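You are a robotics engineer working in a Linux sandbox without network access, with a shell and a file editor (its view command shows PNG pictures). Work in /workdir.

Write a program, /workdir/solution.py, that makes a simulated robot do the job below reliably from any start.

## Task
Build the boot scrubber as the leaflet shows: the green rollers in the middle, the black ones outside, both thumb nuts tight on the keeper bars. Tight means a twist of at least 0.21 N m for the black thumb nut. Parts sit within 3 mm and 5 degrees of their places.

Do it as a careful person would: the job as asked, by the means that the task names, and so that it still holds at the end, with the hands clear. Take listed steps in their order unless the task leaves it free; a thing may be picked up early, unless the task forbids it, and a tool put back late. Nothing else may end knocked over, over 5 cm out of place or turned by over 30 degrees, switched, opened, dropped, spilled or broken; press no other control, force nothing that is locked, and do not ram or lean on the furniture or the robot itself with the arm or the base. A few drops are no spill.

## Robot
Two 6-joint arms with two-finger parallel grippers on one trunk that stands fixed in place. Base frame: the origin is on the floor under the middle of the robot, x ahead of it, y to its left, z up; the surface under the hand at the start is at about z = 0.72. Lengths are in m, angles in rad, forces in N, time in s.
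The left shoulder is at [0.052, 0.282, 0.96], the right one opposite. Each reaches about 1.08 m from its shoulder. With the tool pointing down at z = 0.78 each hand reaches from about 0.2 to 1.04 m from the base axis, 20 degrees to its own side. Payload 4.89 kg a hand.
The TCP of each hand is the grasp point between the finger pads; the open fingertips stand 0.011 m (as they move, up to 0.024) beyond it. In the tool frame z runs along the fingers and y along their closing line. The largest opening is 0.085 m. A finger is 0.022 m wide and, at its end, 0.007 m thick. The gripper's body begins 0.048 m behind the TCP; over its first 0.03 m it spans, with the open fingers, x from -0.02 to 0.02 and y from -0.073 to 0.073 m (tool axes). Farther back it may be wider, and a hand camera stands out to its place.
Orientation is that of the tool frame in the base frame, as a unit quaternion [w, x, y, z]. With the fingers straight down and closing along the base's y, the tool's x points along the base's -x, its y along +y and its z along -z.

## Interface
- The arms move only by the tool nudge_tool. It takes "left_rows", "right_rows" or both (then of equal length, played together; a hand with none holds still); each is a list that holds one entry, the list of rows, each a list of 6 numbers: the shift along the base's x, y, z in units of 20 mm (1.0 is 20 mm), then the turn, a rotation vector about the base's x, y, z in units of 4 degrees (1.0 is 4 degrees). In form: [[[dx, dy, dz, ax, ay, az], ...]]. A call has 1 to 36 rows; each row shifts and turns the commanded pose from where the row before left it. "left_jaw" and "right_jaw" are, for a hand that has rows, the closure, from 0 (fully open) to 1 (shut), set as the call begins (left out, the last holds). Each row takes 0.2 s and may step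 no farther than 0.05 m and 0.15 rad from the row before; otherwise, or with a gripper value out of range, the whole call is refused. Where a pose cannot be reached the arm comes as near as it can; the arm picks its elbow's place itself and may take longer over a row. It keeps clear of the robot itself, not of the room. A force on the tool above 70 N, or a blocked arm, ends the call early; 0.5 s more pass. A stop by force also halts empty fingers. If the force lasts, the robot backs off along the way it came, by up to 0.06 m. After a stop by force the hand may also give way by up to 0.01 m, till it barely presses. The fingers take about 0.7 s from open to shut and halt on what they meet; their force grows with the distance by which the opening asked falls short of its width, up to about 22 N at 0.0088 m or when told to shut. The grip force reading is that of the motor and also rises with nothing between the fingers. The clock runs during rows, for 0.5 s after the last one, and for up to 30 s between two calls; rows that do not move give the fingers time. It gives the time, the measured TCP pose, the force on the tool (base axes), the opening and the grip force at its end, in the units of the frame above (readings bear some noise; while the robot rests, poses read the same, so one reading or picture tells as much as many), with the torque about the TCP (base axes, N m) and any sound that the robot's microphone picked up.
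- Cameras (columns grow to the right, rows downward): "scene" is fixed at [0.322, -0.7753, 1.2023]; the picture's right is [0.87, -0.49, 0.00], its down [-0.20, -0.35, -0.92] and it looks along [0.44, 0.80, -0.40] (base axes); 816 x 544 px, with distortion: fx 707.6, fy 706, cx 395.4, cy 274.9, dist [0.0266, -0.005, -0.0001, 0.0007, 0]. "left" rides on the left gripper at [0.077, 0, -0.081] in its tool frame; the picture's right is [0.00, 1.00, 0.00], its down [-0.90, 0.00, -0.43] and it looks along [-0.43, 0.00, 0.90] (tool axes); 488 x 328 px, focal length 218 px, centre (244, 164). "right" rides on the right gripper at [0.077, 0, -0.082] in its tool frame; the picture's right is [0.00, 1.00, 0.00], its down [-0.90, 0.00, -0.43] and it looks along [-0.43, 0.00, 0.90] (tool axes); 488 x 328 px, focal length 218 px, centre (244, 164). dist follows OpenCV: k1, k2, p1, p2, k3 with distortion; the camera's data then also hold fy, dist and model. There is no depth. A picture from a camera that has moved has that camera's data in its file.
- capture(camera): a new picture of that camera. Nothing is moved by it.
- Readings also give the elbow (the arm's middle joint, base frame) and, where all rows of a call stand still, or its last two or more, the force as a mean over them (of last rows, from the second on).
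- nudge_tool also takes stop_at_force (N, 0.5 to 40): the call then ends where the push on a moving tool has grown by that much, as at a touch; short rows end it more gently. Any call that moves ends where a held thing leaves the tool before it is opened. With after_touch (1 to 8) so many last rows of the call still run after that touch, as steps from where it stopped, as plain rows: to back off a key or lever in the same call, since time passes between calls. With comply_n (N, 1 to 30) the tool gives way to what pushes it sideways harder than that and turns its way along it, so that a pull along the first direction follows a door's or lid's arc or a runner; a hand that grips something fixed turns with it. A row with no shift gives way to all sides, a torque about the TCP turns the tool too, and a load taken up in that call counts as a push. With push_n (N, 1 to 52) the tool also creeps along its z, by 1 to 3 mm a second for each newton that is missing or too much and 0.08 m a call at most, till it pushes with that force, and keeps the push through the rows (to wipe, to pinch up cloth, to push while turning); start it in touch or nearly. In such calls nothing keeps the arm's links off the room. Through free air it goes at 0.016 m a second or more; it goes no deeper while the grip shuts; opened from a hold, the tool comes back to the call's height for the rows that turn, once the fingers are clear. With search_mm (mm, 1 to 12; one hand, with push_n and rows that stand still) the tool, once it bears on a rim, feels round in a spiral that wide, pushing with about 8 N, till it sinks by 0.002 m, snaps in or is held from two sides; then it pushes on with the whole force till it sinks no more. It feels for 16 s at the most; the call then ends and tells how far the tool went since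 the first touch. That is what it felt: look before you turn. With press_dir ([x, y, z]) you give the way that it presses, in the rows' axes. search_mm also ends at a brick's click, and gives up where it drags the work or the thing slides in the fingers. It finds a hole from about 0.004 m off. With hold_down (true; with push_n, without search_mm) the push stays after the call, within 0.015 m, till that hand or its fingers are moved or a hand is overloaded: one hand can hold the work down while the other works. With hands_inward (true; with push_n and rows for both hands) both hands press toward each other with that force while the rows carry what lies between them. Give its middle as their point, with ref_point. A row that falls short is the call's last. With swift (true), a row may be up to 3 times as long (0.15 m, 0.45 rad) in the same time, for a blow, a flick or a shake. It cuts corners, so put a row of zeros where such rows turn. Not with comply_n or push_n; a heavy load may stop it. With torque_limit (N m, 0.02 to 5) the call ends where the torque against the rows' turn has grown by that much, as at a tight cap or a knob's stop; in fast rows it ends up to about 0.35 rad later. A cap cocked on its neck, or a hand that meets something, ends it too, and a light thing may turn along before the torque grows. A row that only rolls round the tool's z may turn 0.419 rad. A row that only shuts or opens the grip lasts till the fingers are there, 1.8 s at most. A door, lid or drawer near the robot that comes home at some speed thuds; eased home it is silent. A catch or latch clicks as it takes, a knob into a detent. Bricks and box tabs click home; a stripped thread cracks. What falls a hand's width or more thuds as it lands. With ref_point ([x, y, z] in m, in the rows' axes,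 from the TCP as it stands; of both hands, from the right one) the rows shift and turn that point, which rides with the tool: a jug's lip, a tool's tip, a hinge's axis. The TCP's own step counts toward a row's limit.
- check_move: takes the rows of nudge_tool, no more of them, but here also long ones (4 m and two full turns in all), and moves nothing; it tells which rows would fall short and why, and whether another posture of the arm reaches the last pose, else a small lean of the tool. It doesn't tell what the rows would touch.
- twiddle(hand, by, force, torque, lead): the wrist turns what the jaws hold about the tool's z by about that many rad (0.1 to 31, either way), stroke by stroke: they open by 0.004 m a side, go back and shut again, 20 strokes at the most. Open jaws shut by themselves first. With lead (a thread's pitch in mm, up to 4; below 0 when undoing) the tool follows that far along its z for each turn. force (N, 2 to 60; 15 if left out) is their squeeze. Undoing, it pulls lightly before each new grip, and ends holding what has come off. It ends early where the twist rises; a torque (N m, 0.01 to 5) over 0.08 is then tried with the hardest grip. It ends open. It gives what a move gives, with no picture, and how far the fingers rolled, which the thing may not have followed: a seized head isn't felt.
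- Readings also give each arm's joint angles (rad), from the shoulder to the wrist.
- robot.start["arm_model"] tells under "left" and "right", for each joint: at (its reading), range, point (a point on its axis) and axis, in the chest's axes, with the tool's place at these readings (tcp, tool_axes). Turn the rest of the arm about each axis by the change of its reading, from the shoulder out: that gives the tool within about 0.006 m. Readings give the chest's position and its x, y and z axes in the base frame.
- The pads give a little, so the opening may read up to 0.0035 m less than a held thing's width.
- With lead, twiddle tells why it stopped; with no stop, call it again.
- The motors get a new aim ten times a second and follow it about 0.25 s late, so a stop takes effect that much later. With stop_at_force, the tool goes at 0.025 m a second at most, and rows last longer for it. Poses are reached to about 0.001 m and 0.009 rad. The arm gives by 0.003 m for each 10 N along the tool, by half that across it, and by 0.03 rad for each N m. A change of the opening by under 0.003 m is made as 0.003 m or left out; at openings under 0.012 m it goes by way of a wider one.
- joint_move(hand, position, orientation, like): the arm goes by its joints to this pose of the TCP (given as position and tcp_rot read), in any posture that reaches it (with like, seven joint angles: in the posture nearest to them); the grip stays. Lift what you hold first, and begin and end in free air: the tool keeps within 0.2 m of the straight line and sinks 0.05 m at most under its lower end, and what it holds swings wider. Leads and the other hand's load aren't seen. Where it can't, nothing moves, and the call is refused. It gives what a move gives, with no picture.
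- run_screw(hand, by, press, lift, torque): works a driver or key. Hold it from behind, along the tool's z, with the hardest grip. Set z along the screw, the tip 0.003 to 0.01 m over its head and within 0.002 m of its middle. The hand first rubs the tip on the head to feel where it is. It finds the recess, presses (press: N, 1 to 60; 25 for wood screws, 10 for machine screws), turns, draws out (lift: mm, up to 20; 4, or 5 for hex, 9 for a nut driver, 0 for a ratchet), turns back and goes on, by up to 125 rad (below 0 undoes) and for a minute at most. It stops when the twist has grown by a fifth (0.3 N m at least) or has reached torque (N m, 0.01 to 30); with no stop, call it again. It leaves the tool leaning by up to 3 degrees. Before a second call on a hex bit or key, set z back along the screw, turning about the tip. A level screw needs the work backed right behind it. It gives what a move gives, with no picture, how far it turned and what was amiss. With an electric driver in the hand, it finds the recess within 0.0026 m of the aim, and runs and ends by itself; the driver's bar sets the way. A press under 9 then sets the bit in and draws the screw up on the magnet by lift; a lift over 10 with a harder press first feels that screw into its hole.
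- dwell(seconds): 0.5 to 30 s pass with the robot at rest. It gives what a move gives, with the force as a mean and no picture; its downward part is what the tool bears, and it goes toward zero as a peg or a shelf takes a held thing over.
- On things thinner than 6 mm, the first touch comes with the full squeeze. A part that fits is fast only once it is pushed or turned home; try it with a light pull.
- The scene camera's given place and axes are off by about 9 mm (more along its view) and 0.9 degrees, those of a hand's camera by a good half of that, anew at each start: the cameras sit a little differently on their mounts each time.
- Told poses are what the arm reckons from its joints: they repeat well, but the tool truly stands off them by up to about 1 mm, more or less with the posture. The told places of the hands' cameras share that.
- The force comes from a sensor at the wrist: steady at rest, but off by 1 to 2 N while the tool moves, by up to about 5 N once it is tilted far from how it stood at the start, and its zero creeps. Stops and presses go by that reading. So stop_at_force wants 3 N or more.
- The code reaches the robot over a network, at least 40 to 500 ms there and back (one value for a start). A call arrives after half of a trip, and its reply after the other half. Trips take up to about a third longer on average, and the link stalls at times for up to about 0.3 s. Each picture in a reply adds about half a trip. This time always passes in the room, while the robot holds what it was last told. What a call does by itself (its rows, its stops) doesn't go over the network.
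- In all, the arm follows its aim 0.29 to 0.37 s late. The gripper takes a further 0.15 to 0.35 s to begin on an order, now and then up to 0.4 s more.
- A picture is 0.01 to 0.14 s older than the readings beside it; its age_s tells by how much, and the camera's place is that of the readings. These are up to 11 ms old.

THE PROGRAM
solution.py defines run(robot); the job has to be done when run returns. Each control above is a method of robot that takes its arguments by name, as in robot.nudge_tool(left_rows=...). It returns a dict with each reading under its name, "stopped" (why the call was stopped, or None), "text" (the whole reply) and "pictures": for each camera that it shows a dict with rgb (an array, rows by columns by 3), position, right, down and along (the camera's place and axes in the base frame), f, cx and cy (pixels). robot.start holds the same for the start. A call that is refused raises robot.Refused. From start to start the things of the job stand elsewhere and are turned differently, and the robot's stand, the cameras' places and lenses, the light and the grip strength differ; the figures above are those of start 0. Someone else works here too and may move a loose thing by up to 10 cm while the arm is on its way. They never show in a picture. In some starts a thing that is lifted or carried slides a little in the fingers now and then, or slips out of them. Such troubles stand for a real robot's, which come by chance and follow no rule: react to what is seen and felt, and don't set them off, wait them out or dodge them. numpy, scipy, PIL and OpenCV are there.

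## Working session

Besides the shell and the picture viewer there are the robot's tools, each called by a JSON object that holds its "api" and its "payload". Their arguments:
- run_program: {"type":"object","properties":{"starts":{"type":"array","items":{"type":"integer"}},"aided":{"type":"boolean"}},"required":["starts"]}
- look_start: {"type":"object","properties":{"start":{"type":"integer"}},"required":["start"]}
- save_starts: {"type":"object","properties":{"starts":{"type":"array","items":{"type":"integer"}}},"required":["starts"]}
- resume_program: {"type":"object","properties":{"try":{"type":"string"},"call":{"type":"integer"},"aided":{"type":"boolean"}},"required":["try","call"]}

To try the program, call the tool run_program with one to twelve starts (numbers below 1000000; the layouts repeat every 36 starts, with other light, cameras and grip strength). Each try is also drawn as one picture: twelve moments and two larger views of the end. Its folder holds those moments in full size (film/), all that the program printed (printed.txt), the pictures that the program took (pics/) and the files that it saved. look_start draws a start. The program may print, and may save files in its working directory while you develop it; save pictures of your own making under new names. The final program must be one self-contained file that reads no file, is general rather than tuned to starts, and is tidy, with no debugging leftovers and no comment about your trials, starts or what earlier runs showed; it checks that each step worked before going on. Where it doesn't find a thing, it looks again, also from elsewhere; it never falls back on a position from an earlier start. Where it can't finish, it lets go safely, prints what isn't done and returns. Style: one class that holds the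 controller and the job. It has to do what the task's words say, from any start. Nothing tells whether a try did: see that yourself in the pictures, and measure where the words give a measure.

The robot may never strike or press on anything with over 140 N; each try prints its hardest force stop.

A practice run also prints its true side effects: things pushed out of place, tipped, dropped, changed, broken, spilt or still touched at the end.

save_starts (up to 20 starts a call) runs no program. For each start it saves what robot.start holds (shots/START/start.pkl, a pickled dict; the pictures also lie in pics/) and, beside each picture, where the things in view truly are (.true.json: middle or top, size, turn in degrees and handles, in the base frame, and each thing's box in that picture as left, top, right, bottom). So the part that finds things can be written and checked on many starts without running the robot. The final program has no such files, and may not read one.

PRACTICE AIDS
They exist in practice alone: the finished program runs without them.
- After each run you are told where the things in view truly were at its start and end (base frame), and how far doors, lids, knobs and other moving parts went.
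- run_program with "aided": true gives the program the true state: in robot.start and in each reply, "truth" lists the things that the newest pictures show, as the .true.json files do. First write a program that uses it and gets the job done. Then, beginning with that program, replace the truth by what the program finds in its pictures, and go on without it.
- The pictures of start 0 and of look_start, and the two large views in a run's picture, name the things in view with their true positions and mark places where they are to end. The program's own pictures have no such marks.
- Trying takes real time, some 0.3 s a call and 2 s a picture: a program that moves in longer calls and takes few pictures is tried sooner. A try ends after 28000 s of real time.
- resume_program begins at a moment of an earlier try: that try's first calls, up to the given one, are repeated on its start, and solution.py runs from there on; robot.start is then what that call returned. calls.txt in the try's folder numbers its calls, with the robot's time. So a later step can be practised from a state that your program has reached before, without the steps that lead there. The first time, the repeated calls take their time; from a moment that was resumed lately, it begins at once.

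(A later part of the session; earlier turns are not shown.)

View /workdir/runs/034_start76/film.png

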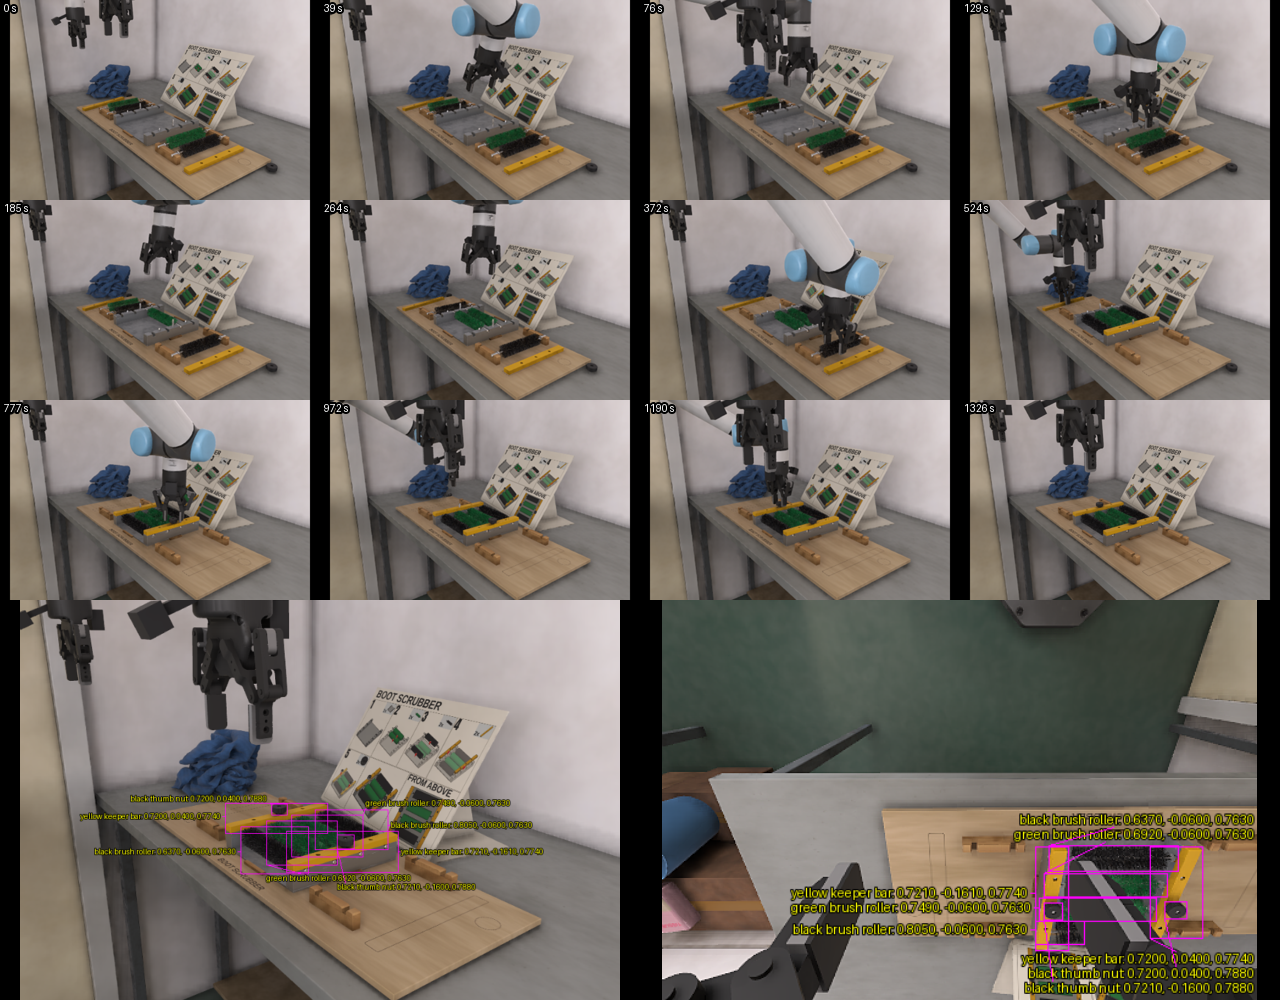

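```bash
cd /workdir && cmp final.py solution.py && echo same && wc -l solution.py && grep -n "open(\|import \|truth" solution.py
```

```text
same
1594 solution.py
7:import functools
8:import itertools
9:import math
10:from collections import namedtuple
11:from types import SimpleNamespace
13:import cv2
14:import numpy as np
15:from numpy.linalg import inv, norm
16:from scipy.spatial.transform import Rotation
```

{"api": "run_program", "payload": {"starts": [84,85,86,87,88,89,90,91,92,93,94,95]}}

```text
start 84: the program ran to its end; ended at 1219 s after 422 calls; force stops 0; side effects: none; picture: runs/035_start84/film.png
truly, at the start (base frame, m): black brush roller middle [0.723, 0.156, 0.754], turned 0.0 degrees; green brush roller middle [0.723, 0.218, 0.754], turned 0.0 degrees; green brush roller middle [0.723, -0.176, 0.754], turned 0.0 degrees; black brush roller middle [0.723, -0.238, 0.754], turned 0.0 degrees; yellow keeper bar middle [0.723, 0.28, 0.738], turned -90.0 degrees; yellow keeper bar middle [0.723, -0.3, 0.738], turned -90.0 degrees; black thumb nut middle [0.661, 0.348, 0.74], turned -165.0 degrees; black thumb nut middle [0.808, -0.379, 0.74], turned -33.0 degrees; blue work t-shirt middle [0.805, 0.502, 0.774], its own corners (two of the hem, then the upper outer ends) [[0.844, 0.581, 0.722], [0.803, 0.538, 0.721], [0.751, 0.586, 0.746], [0.787, 0.58, 0.721]], the middle of its top edge [0.797, 0.486, 0.813], 10% lying open; boot scrubber frame middle [0.723, -0.01, 0.763], turned -90.0 degrees; boot scrubber kit board middle [0.713, -0.01, 0.739], turned -90.0 degrees
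truly, at the end (base frame, m): black brush roller middle [0.807, -0.01, 0.763], turned 90.0 degrees; green brush roller middle [0.695, -0.011, 0.763], turned 90.0 degrees; green brush roller middle [0.751, -0.01, 0.763], turned 90.0 degrees; black brush roller middle [0.639, -0.01, 0.763], turned 90.0 degrees; yellow keeper bar middle [0.722, 0.09, 0.774], turned -90.0 degrees; yellow keeper bar middle [0.722, -0.111, 0.774], turned -90.0 degrees; black thumb nut middle [0.723, 0.09, 0.788], turned 143.0 degrees; black thumb nut middle [0.723, -0.11, 0.788], turned -23.0 degrees
Trying again: the thumb nut slipped out of the fingers.
Built; both thumb nuts bore 0.28 N m.

start 85: the program ran to its end; ended at 1220 s after 441 calls; force stops 0; side effects: none; picture: runs/035_start85/film.png
truly, at the start (base frame, m): black brush roller middle [0.773, 0.106, 0.754], turned 0.0 degrees; green brush roller middle [0.773, 0.168, 0.754], turned 0.0 degrees; green brush roller middle [0.773, -0.226, 0.754], turned 0.0 degrees; black brush roller middle [0.773, -0.288, 0.754], turned 0.0 degrees; yellow keeper bar middle [0.71, 0.298, 0.738], turned -94.0 degrees; yellow keeper bar middle [0.83, -0.353, 0.738], turned 94.0 degrees; black thumb nut middle [0.922, 0.235, 0.73], turned -96.0 degrees; black thumb nut middle [0.856, -0.426, 0.74], turned -32.0 degrees; blue work t-shirt middle [0.855, 0.452, 0.774], its own corners (two of the hem, then the upper outer ends) [[0.894, 0.531, 0.722], [0.853, 0.487, 0.721], [0.801, 0.536, 0.746], [0.837, 0.53, 0.721]], the middle of its top edge [0.847, 0.436, 0.813], 10% lying open
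truly, at the end (base frame, m): black brush roller middle [0.857, -0.06, 0.763], turned 90.0 degrees; green brush roller middle [0.745, -0.06, 0.763], turned -90.0 degrees; green brush roller middle [0.801, -0.06, 0.763], turned 90.0 degrees; black brush roller middle [0.688, -0.061, 0.763], turned 90.0 degrees; yellow keeper bar middle [0.772, 0.04, 0.774], turned -90.0 degrees; yellow keeper bar middle [0.773, -0.16, 0.774], turned 90.0 degrees; black thumb nut middle [0.773, 0.04, 0.788], turned -111.0 degrees; black thumb nut middle [0.773, -0.16, 0.788], turned -104.0 degrees
A thumb nut was laid handier.
Trying again: the thumb nut slipped out of the fingers.
Built; both thumb nuts bore 0.28 N m.

start 86: the program ran to its end; ended at 1064 s after 403 calls; force stops 0; side effects: none; picture: runs/035_start86/film.png
truly, at the start (base frame, m): black brush roller middle [0.773, 0.106, 0.754], turned 0.0 degrees; green brush roller middle [0.773, 0.168, 0.754], turned 0.0 degrees; green brush roller middle [0.773, -0.226, 0.754], turned 0.0 degrees; black brush roller middle [0.932, -0.234, 0.738], turned -94.0 degrees; yellow keeper bar middle [0.773, 0.23, 0.738], turned -90.0 degrees; yellow keeper bar middle [0.773, -0.35, 0.738], turned -90.0 degrees; black thumb nut middle [0.924, 0.111, 0.728], turned -98.0 degrees; black thumb nut middle [0.762, -0.448, 0.73], turned -167.0 degrees; boot scrubber frame middle [0.773, -0.06, 0.763], turned -90.0 degrees; boot scrubber kit board middle [0.763, -0.06, 0.739], turned -90.0 degrees
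truly, at the end (base frame, m): black brush roller middle [0.857, -0.061, 0.763], turned 90.0 degrees; green brush roller middle [0.745, -0.06, 0.763], turned -90.0 degrees; green brush roller middle [0.801, -0.06, 0.763], turned 90.0 degrees; black brush roller middle [0.689, -0.06, 0.763], turned -90.0 degrees; yellow keeper bar middle [0.773, 0.04, 0.774], turned -90.0 degrees; yellow keeper bar middle [0.773, -0.16, 0.774], turned -90.0 degrees; black thumb nut middle [0.773, 0.04, 0.788], turned -140.0 degrees; black thumb nut middle [0.773, -0.16, 0.788], turned -96.0 degrees
A thumb nut was laid handier.
Built; both thumb nuts bore 0.28 N m.

start 87: the program ran to its end; ended at 126 s after 158 calls; force stops 0; side effects: none; picture: runs/035_start87/film.png
truly, at the start (base frame, m): black brush roller middle [0.723, 0.156, 0.754], turned 0.0 degrees; green brush roller middle [0.723, 0.218, 0.754], turned 0.0 degrees; green brush roller middle [0.723, -0.176, 0.754], turned 0.0 degrees; black brush roller middle [0.723, -0.238, 0.754], turned 0.0 degrees; yellow keeper bar middle [0.723, 0.28, 0.738], turned -90.0 degrees; yellow keeper bar middle [0.723, -0.3, 0.738], turned -90.0 degrees; black thumb nut middle [0.736, 0.387, 0.734], turned 0.0 degrees; black thumb nut middle [0.801, -0.4, 0.734], turned 2.0 degrees; boot scrubber frame middle [0.723, -0.01, 0.763], turned -90.0 degrees; boot scrubber kit board middle [0.713, -0.01, 0.739], turned -90.0 degrees; blue work t-shirt middle [0.805, 0.502, 0.774], its own corners (two of the hem, then the upper outer ends) [[0.844, 0.581, 0.722], [0.803, 0.538, 0.721], [0.751, 0.586, 0.746], [0.787, 0.58, 0.721]], the middle of its top edge [0.797, 0.486, 0.813], 10% lying open
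truly, at the end (base frame, m): black brush roller middle [0.723, 0.156, 0.754], turned 0.0 degrees; green brush roller middle [0.723, 0.218, 0.754], turned 0.0 degrees; green brush roller middle [0.723, -0.176, 0.754], turned 0.0 degrees; black brush roller middle [0.723, -0.238, 0.754], turned 0.0 degrees; yellow keeper bar middle [0.723, 0.28, 0.738], turned -90.0 degrees; yellow keeper bar middle [0.723, -0.3, 0.738], turned -90.0 degrees; black thumb nut middle [0.736, 0.387, 0.734], turned 0.0 degrees; black thumb nut middle [0.801, -0.4, 0.734], turned 2.0 degrees
ured the frame.
Going on without the left hand: no clear way for the left hand.
Trying again: neither hand has measured the frame.
Going on without the left hand: no clear way for the left hand.
Trying again: neither hand has measured the frame.
Going on without the left hand: no clear way for the left hand.
Trying again: neither hand has measured the frame.
Going on without the left hand: no clear way for the left hand.
Trying again: neither hand has measured the frame.
Going on without the left hand: no clear way for the left hand.
Trying again: neither hand has measured the frame.
Going on without the left hand: no clear way for the left hand.
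Trying again: neither hand has measured the frame.
Going on without the left hand: no clear way for the left hand.
Trying again: neither hand has measured the frame.
Going on without the left hand: no clear way for the left hand.
Trying again: neither hand has measured the frame.
Going on without the left hand: no clear way for the left hand.
Trying again: neither hand has measured the frame.
Going on without the left hand: no clear way for the left hand.
Trying again: neither hand has measured the frame.
Going on without the left hand: no clear way for the left hand.
Trying again: neither hand has measured the frame.
Going on without the left hand: no clear way for the left hand.
Trying again: neither hand has measured the frame.
Going on without the left hand: no clear way for the left hand.
Trying again: neither hand has measured the frame.
Going on without the left hand: no clear way for the left hand.
Trying again: neither hand has measured the frame.
Going on without the left hand: no clear way for the left hand.
Trying again: neither hand has measured the frame.
Going on without the left hand: no clear way for the left hand.
Trying again: neither hand has measured the frame.
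Going on without the left hand: no clear way for the left hand.
Trying again: neither hand has measured the frame.
Going on without the left hand: no clear way for the left hand.
Trying again: neither hand has measured the frame.
Not done: the far green roller is not in its place.
Not done: the near green roller is not in its place.
Not done: the far black roller is not in its place.
Not done: the near black roller is not in its place.
Not done: the right keeper bar is not in its place.
Not done: the left keeper bar is not in its place.
Not done: the right thumb nut is not in its place.
Not done: the left thumb nut is not in its place.

start 88: the program ran to its end; ended at 1147 s after 393 calls; force stops 0; side effects: none; picture: runs/035_start88/film.png
truly, at the start (base frame, m): black brush roller middle [0.723, 0.206, 0.754], turned 0.0 degrees; green brush roller middle [0.723, 0.268, 0.754], turned 0.0 degrees; green brush roller middle [0.723, -0.126, 0.754], turned 0.0 degrees; black brush roller middle [0.827, -0.382, 0.738], turned 171.0 degrees; yellow keeper bar middle [0.723, 0.33, 0.738], turned -90.0 degrees; yellow keeper bar middle [0.723, -0.25, 0.738], turned -90.0 degrees; black thumb nut middle [0.764, 0.414, 0.74], turned -34.0 degrees; black thumb nut middle [0.799, -0.307, 0.74], turned -48.0 degrees; blue work t-shirt middle [0.805, 0.552, 0.774], its own corners (two of the hem, then the upper outer ends) [[0.844, 0.631, 0.722], [0.803, 0.588, 0.721], [0.751, 0.636, 0.746], [0.787, 0.63, 0.721]], the middle of its top edge [0.797, 0.536, 0.813], 10% lying open; boot scrubber frame middle [0.723, 0.04, 0.763], turned -90.0 degrees; boot scrubber kit board middle [0.713, 0.04, 0.739], turned -90.0 degrees
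truly, at the end (base frame, m): black brush roller middle [0.807, 0.04, 0.763], turned -89.0 degrees; green brush roller middle [0.695, 0.04, 0.763], turned -90.0 degrees; green brush roller middle [0.751, 0.04, 0.763], turned 90.0 degrees; black brush roller middle [0.639, 0.041, 0.763], turned -90.0 degrees; yellow keeper bar middle [0.722, 0.141, 0.774], turned -90.0 degrees; yellow keeper bar middle [0.722, -0.06, 0.774], turned -90.0 degrees; black thumb nut middle [0.722, 0.14, 0.788], turned -165.0 degrees; black thumb nut middle [0.723, -0.06, 0.788], turned -73.0 degrees
Built; both thumb nuts bore 0.28 N m.

start 89: the program ran to its end; ended at 1155 s after 385 calls; force stops 0; side effects: none; picture: runs/035_start89/film.png
truly, at the start (base frame, m): black brush roller middle [0.773, 0.106, 0.754], turned 0.0 degrees; green brush roller middle [0.773, 0.168, 0.754], turned 0.0 degrees; green brush roller middle [0.773, -0.226, 0.754], turned 0.0 degrees; black brush roller middle [0.773, -0.288, 0.754], turned 0.0 degrees; yellow keeper bar middle [0.773, 0.23, 0.738], turned -90.0 degrees; yellow keeper bar middle [0.773, -0.35, 0.738], turned -90.0 degrees; black thumb nut middle [0.924, 0.182, 0.728], turned 68.0 degrees; black thumb nut middle [0.796, -0.418, 0.74], turned 44.0 degrees; boot scrubber frame middle [0.773, -0.06, 0.763], turned -90.0 degrees; boot scrubber kit board middle [0.763, -0.06, 0.739], turned -90.0 degrees; blue work t-shirt middle [0.855, 0.452, 0.774], its own corners (two of the hem, then the upper outer ends) [[0.894, 0.531, 0.722], [0.853, 0.487, 0.721], [0.801, 0.536, 0.746], [0.837, 0.53, 0.721]], the middle of its top edge [0.847, 0.436, 0.813], 10% lying open
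truly, at the end (base frame, m): black brush roller middle [0.857, -0.061, 0.763], turned 90.0 degrees; green brush roller middle [0.745, -0.06, 0.763], turned -90.0 degrees; green brush roller middle [0.801, -0.061, 0.763], turned 90.0 degrees; black brush roller middle [0.689, -0.06, 0.763], turned 90.0 degrees; yellow keeper bar middle [0.773, 0.04, 0.774], turned -90.0 degrees; yellow keeper bar middle [0.773, -0.16, 0.774], turned -90.0 degrees; black thumb nut middle [0.773, 0.04, 0.788], turned 24.0 degrees; black thumb nut middle [0.773, -0.16, 0.788], turned 46.0 degrees
Built; both thumb nuts bore 0.28 N m.

start 90: the program ran to its end; ended at 1057 s after 411 calls; force stops 0; side effects: none; picture: runs/035_start90/film.png
truly, at the start (base frame, m): black brush roller middle [0.723, 0.106, 0.754], turned 0.0 degrees; green brush roller middle [0.723, 0.168, 0.754], turned 0.0 degrees; green brush roller middle [0.723, -0.226, 0.754], turned 0.0 degrees; black brush roller middle [0.723, -0.288, 0.754], turned 0.0 degrees; yellow keeper bar middle [0.865, 0.145, 0.737], turned 29.0 degrees; yellow keeper bar middle [0.723, -0.35, 0.738], turned -90.0 degrees; black thumb nut middle [0.78, 0.328, 0.73], turned 102.0 degrees; black thumb nut middle [0.796, -0.474, 0.728], turned -175.0 degrees; boot scrubber frame middle [0.723, -0.06, 0.763], turned -90.0 degrees; boot scrubber kit board middle [0.713, -0.06, 0.739], turned -90.0 degrees; blue work t-shirt middle [0.804, 0.453, 0.774], its own corners (two of the hem, then the upper outer ends) [[0.844, 0.531, 0.722], [0.803, 0.488, 0.721], [0.751, 0.536, 0.746], [0.787, 0.53, 0.721]], the middle of its top edge [0.797, 0.436, 0.813], 10% lying open
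truly, at the end (base frame, m): black brush roller middle [0.807, -0.061, 0.763], turned 90.0 degrees; green brush roller middle [0.694, -0.061, 0.763], turned 90.0 degrees; green brush roller middle [0.75, -0.061, 0.763], turned 90.0 degrees; black brush roller middle [0.639, -0.061, 0.763], turned 90.0 degrees; yellow keeper bar middle [0.722, 0.04, 0.774], turned 90.0 degrees; yellow keeper bar middle [0.723, -0.16, 0.774], turned -90.0 degrees; black thumb nut middle [0.723, 0.04, 0.788], turned -23.0 degrees; black thumb nut middle [0.723, -0.16, 0.788], turned -168.0 degrees
A thumb nut was laid handier.
Built; both thumb nuts bore 0.28 N m.

start 91: the program ran to its end; ended at 1061 s after 380 calls; force stops 0; side effects: none; picture: runs/035_start91/film.png
truly, at the start (base frame, m): black brush roller middle [0.723, 0.106, 0.754], turned 0.0 degrees; green brush roller middle [0.723, 0.168, 0.754], turned 0.0 degrees; green brush roller middle [0.723, -0.226, 0.754], turned 0.0 degrees; black brush roller middle [0.723, -0.288, 0.754], turned 0.0 degrees; yellow keeper bar middle [0.723, 0.23, 0.738], turned -90.0 degrees; yellow keeper bar middle [0.723, -0.35, 0.738], turned -90.0 degrees; black thumb nut middle [0.88, 0.163, 0.728], turned 17.0 degrees; black thumb nut middle [0.78, -0.474, 0.728], turned 62.0 degrees; boot scrubber frame middle [0.723, -0.06, 0.763], turned -90.0 degrees; boot scrubber kit board middle [0.713, -0.06, 0.739], turned -90.0 degrees; blue work t-shirt middle [0.805, 0.452, 0.774], its own corners (two of the hem, then the upper outer ends) [[0.844, 0.531, 0.722], [0.803, 0.488, 0.721], [0.751, 0.536, 0.746], [0.787, 0.53, 0.721]], the middle of its top edge [0.797, 0.436, 0.813], 10% lying open
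truly, at the end (base frame, m): black brush roller middle [0.807, -0.061, 0.763], turned 90.0 degrees; green brush roller middle [0.695, -0.06, 0.763], turned 90.0 degrees; green brush roller middle [0.751, -0.06, 0.763], turned 90.0 degrees; black brush roller middle [0.639, -0.061, 0.763], turned 90.0 degrees; yellow keeper bar middle [0.723, 0.04, 0.774], turned -90.0 degrees; yellow keeper bar middle [0.723, -0.16, 0.774], turned -90.0 degrees; black thumb nut middle [0.723, 0.04, 0.788], turned -11.0 degrees; black thumb nut middle [0.723, -0.16, 0.788], turned 69.0 degrees
Built; both thumb nuts bore 0.28 N m.

start 92: the program ran to its end; ended at 1019 s after 385 calls; force stops 0; side effects: none; picture: runs/035_start92/film.png
truly, at the start (base frame, m): black brush roller middle [0.773, 0.106, 0.754], turned 0.0 degrees; green brush roller middle [0.773, 0.168, 0.754], turned 0.0 degrees; green brush roller middle [0.773, -0.226, 0.754], turned 0.0 degrees; black brush roller middle [0.773, -0.288, 0.754], turned 0.0 degrees; yellow keeper bar middle [0.826, 0.253, 0.738], turned 103.0 degrees; yellow keeper bar middle [0.773, -0.35, 0.738], turned -90.0 degrees; black thumb nut middle [0.931, 0.108, 0.728], turned -93.0 degrees; black thumb nut middle [0.794, -0.433, 0.74], turned 59.0 degrees; blue work t-shirt middle [0.855, 0.452, 0.774], its own corners (two of the hem, then the upper outer ends) [[0.894, 0.531, 0.722], [0.853, 0.487, 0.721], [0.801, 0.536, 0.746], [0.837, 0.53, 0.721]], the middle of its top edge [0.847, 0.436, 0.813], 10% lying open; boot scrubber frame middle [0.773, -0.06, 0.763], turned -90.0 degrees; boot scrubber kit board middle [0.763, -0.06, 0.739], turned -90.0 degrees
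truly, at the end (base frame, m): black brush roller middle [0.857, -0.061, 0.763], turned 90.0 degrees; green brush roller middle [0.745, -0.06, 0.763], turned -90.0 degrees; green brush roller middle [0.801, -0.061, 0.763], turned 90.0 degrees; black brush roller middle [0.689, -0.06, 0.763], turned 90.0 degrees; yellow keeper bar middle [0.773, 0.04, 0.774], turned 90.0 degrees; yellow keeper bar middle [0.773, -0.16, 0.774], turned -90.0 degrees; black thumb nut middle [0.773, 0.04, 0.788], turned -128.0 degrees; black thumb nut middle [0.773, -0.16, 0.788], turned 68.0 degrees
Built; both thumb nuts bore 0.28 N m.

start 93: the program ran to its end; ended at 990 s after 382 calls; force stops 0; side effects: none; picture: runs/035_start93/film.png
truly, at the start (base frame, m): black brush roller middle [0.773, 0.156, 0.754], turned 0.0 degrees; green brush roller middle [0.773, 0.218, 0.754], turned 0.0 degrees; green brush roller middle [0.773, -0.176, 0.754], turned 0.0 degrees; black brush roller middle [0.773, -0.238, 0.754], turned 0.0 degrees; yellow keeper bar middle [0.773, 0.28, 0.738], turned -90.0 degrees; yellow keeper bar middle [0.773, -0.3, 0.738], turned -90.0 degrees; black thumb nut middle [0.707, 0.346, 0.74], turned 152.0 degrees; black thumb nut middle [0.764, -0.416, 0.728], turned 24.0 degrees; boot scrubber frame middle [0.773, -0.01, 0.763], turned -90.0 degrees; boot scrubber kit board middle [0.763, -0.01, 0.739], turned -90.0 degrees; blue work t-shirt middle [0.855, 0.502, 0.774], its own corners (two of the hem, then the upper outer ends) [[0.894, 0.581, 0.722], [0.853, 0.537, 0.721], [0.801, 0.586, 0.746], [0.837, 0.58, 0.721]], the middle of its top edge [0.847, 0.486, 0.813], 10% lying open
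truly, at the end (base frame, m): black brush roller middle [0.857, -0.011, 0.763], turned -90.0 degrees; green brush roller middle [0.745, -0.011, 0.763], turned -90.0 degrees; green brush roller middle [0.801, -0.011, 0.763], turned 90.0 degrees; black brush roller middle [0.689, -0.011, 0.763], turned 90.0 degrees; yellow keeper bar middle [0.773, 0.09, 0.774], turned -90.0 degrees; yellow keeper bar middle [0.772, -0.111, 0.774], turned -90.0 degrees; black thumb nut middle [0.773, 0.09, 0.788], turned 107.0 degrees; black thumb nut middle [0.773, -0.11, 0.788], turned 66.0 degrees
Built; both thumb nuts bore 0.28 N m.

start 94: the program ran to its end; ended at 1349 s after 445 calls; force stops 0; side effects: none; picture: runs/035_start94/film.png
truly, at the start (base frame, m): black brush roller middle [0.723, 0.206, 0.754], turned 0.0 degrees; green brush roller middle [0.723, 0.268, 0.754], turned 0.0 degrees; green brush roller middle [0.723, -0.126, 0.754], turned 0.0 degrees; black brush roller middle [0.723, -0.188, 0.754], turned 0.0 degrees; yellow keeper bar middle [0.753, 0.371, 0.738], turned -109.0 degrees; yellow keeper bar middle [0.723, -0.25, 0.738], turned -90.0 degrees; black thumb nut middle [0.877, 0.26, 0.728], turned -61.0 degrees; black thumb nut middle [0.733, -0.345, 0.733], turned -156.0 degrees; blue work t-shirt middle [0.805, 0.552, 0.774], its own corners (two of the hem, then the upper outer ends) [[0.844, 0.631, 0.722], [0.803, 0.588, 0.721], [0.751, 0.636, 0.746], [0.787, 0.63, 0.721]], the middle of its top edge [0.797, 0.536, 0.813], 10% lying open; boot scrubber frame middle [0.723, 0.04, 0.763], turned -90.0 degrees; boot scrubber kit board middle [0.713, 0.04, 0.739], turned -90.0 degrees
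truly, at the end (base frame, m): black brush roller middle [0.806, 0.039, 0.763], turned -90.0 degrees; green brush roller middle [0.695, 0.039, 0.763], turned -90.0 degrees; green brush roller middle [0.75, 0.039, 0.763], turned 90.0 degrees; black brush roller middle [0.638, 0.039, 0.763], turned -90.0 degrees; yellow keeper bar middle [0.722, 0.14, 0.774], turned -90.0 degrees; yellow keeper bar middle [0.723, -0.06, 0.774], turned -90.0 degrees; black thumb nut middle [0.723, 0.139, 0.788], turned -103.0 degrees; black thumb nut middle [0.723, -0.061, 0.788], turned -51.0 degrees
Trying again: the keeper bar no longer lies where it was.
A thumb nut was laid handier.
Built; both thumb nuts bore 0.28 N m.

start 95: the program ran to its end; ended at 1314 s after 436 calls; force stops 0; side effects: none; picture: runs/035_start95/film.png
truly, at the start (base frame, m): black brush roller middle [0.472, 0.551, 0.754], turned 45.0 degrees; green brush roller middle [0.428, 0.595, 0.754], turned 45.0 degrees; green brush roller middle [0.706, 0.316, 0.754], turned 45.0 degrees; black brush roller middle [0.75, 0.272, 0.754], turned 45.0 degrees; yellow keeper bar middle [0.303, 0.589, 0.738], turned -47.0 degrees; yellow keeper bar middle [0.794, 0.228, 0.738], turned -45.0 degrees; black thumb nut middle [0.463, 0.767, 0.73], turned 139.0 degrees; black thumb nut middle [0.911, 0.247, 0.74], turned -132.0 degrees; boot scrubber frame middle [0.589, 0.433, 0.763], turned -45.0 degrees; boot scrubber kit board middle [0.582, 0.426, 0.739], turned -45.0 degrees; blue work t-shirt middle [0.284, 0.854, 0.774], its own corners (two of the hem, then the upper outer ends) [[0.256, 0.937, 0.722], [0.258, 0.877, 0.721], [0.187, 0.875, 0.746], [0.217, 0.896, 0.721]],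 the middle of its top edge [0.29, 0.837, 0.813], 10% lying open
truly, at the end (base frame, m): black brush roller middle [0.647, 0.492, 0.763], turned -45.0 degrees; green brush roller middle [0.568, 0.414, 0.763], turned -45.0 degrees; green brush roller middle [0.608, 0.453, 0.763], turned -45.0 degrees; black brush roller middle [0.529, 0.374, 0.763], turned -45.0 degrees; yellow keeper bar middle [0.517, 0.504, 0.774], turned -45.0 degrees; yellow keeper bar middle [0.658, 0.362, 0.774], turned -45.0 degrees; black thumb nut middle [0.518, 0.504, 0.788], turned 87.0 degrees; black thumb nut middle [0.659, 0.362, 0.788], turned -161.0 degrees; boot scrubber frame middle [0.588, 0.433, 0.763], turned -45.0 degrees; boot scrubber kit board middle [0.582, 0.426, 0.739], turned -45.0 degrees
A thumb nut was laid handier.
Trying again: the thumb nut slipped out of the fingers.
Built; both thumb nuts bore 0.28 N m.
```

```bash
cd /workdir && head -c 1500 runs/035_start87/printed.txt; echo; head -60 runs/035_start87/calls.txt | cut -c1-260; ls runs/035_start87 runs/035_start87/pics | head -40
```

```text
Going on without the left hand: no clear way for the left hand.
Trying again: neither hand has measured the frame.
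Going on without the left hand: no clear way for the left hand.
Trying again: neither hand has measured the frame.
Going on without the left hand: no clear way for the left hand.
Trying again: neither hand has measured the frame.
Going on without the left hand: no clear way for the left hand.
Trying again: neither hand has measured the frame.
Going on without the left hand: no clear way for the left hand.
Trying again: neither hand has measured the frame.
Going on without the left hand: no clear way for the left hand.
Trying again: neither hand has measured the frame.
Going on without the left hand: no clear way for the left hand.
Trying again: neither hand has measured the frame.
Going on without the left hand: no clear way for the left hand.
Trying again: neither hand has measured the frame.
Going on without the left hand: no clear way for the left hand.
Trying again: neither hand has measured the frame.
Going on without the left hand: no clear way for the left hand.
Trying again: neither hand has measured the frame.
Going on without the left hand: no clear way for the left hand.
Trying again: neither hand has measured the frame.
Going on without the left hand: no clear way for the left hand.
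Trying again: neither hand has measured the frame.
Going on without the left hand: no clear way for the left hand.
Trying again: neither hand has measured the frame.
Going
1 1.1 s dwell
2 1.2 s capture
3 2.4 s dwell
4 2.5 s capture
5 5.0 s nudge_tool
6 6.1 s dwell
7 6.2 s capture
8 8.5 s nudge_tool
9 9.6 s dwell
10 9.7 s capture
11 12.4 s nudge_tool
12 13.6 s dwell
13 13.7 s capture
14 16.4 s nudge_tool
15 17.5 s dwell
16 17.6 s capture
17 20.4 s nudge_tool
18 21.5 s dwell
19 21.6 s capture
20 22.8 s dwell
21 22.9 s capture
22 24.5 s dwell
23 24.6 s capture
24 25.8 s dwell
25 25.9 s capture
26 27.4 s dwell
27 27.6 s capture
28 28.9 s dwell
29 29.0 s capture
30 30.5 s dwell
31 30.6 s capture
32 31.8 s dwell
33 31.9 s capture
34 33.5 s dwell
35 33.6 s capture
36 34.8 s dwell
37 34.9 s capture
38 36.4 s dwell
39 36.5 s capture
40 37.7 s dwell
41 37.8 s capture
42 39.4 s dwell
43 39.5 s capture
44 40.7 s dwell
45 40.8 s capture
46 42.3 s dwell
47 42.5 s capture
48 43.6 s dwell
49 43.7 s capture
50 45.3 s dwell
51 45.4 s capture
52 46.6 s dwell
53 46.7 s capture
54 48.2 s dwell
55 48.4 s capture
56 49.5 s dwell
57 49.7 s capture
58 51.2 s dwell
59 51.4 s capture
60 52.5 s dwell
runs/035_start87:
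calls.txt
film
film.png
pics
printed.txt
solution.py

runs/035_start87/pics:
000_left.json
000_left.png
000_right.json
000_right.png
000_scene.json
000_scene.png
002_right.json
002_right.png
004_left.json
004_left.png
008_right.json
008_right.png
011_left.json
011_left.png
015_right.json
015_right.png
019_left.json
019_left.png
022_right.json
022_right.png
025_left.json
025_left.png
027_right.json
027_right.png
029_left.json
029_left.png
031_right.json
031_right.png
034_left.json
034_left.png
036_right.json
```

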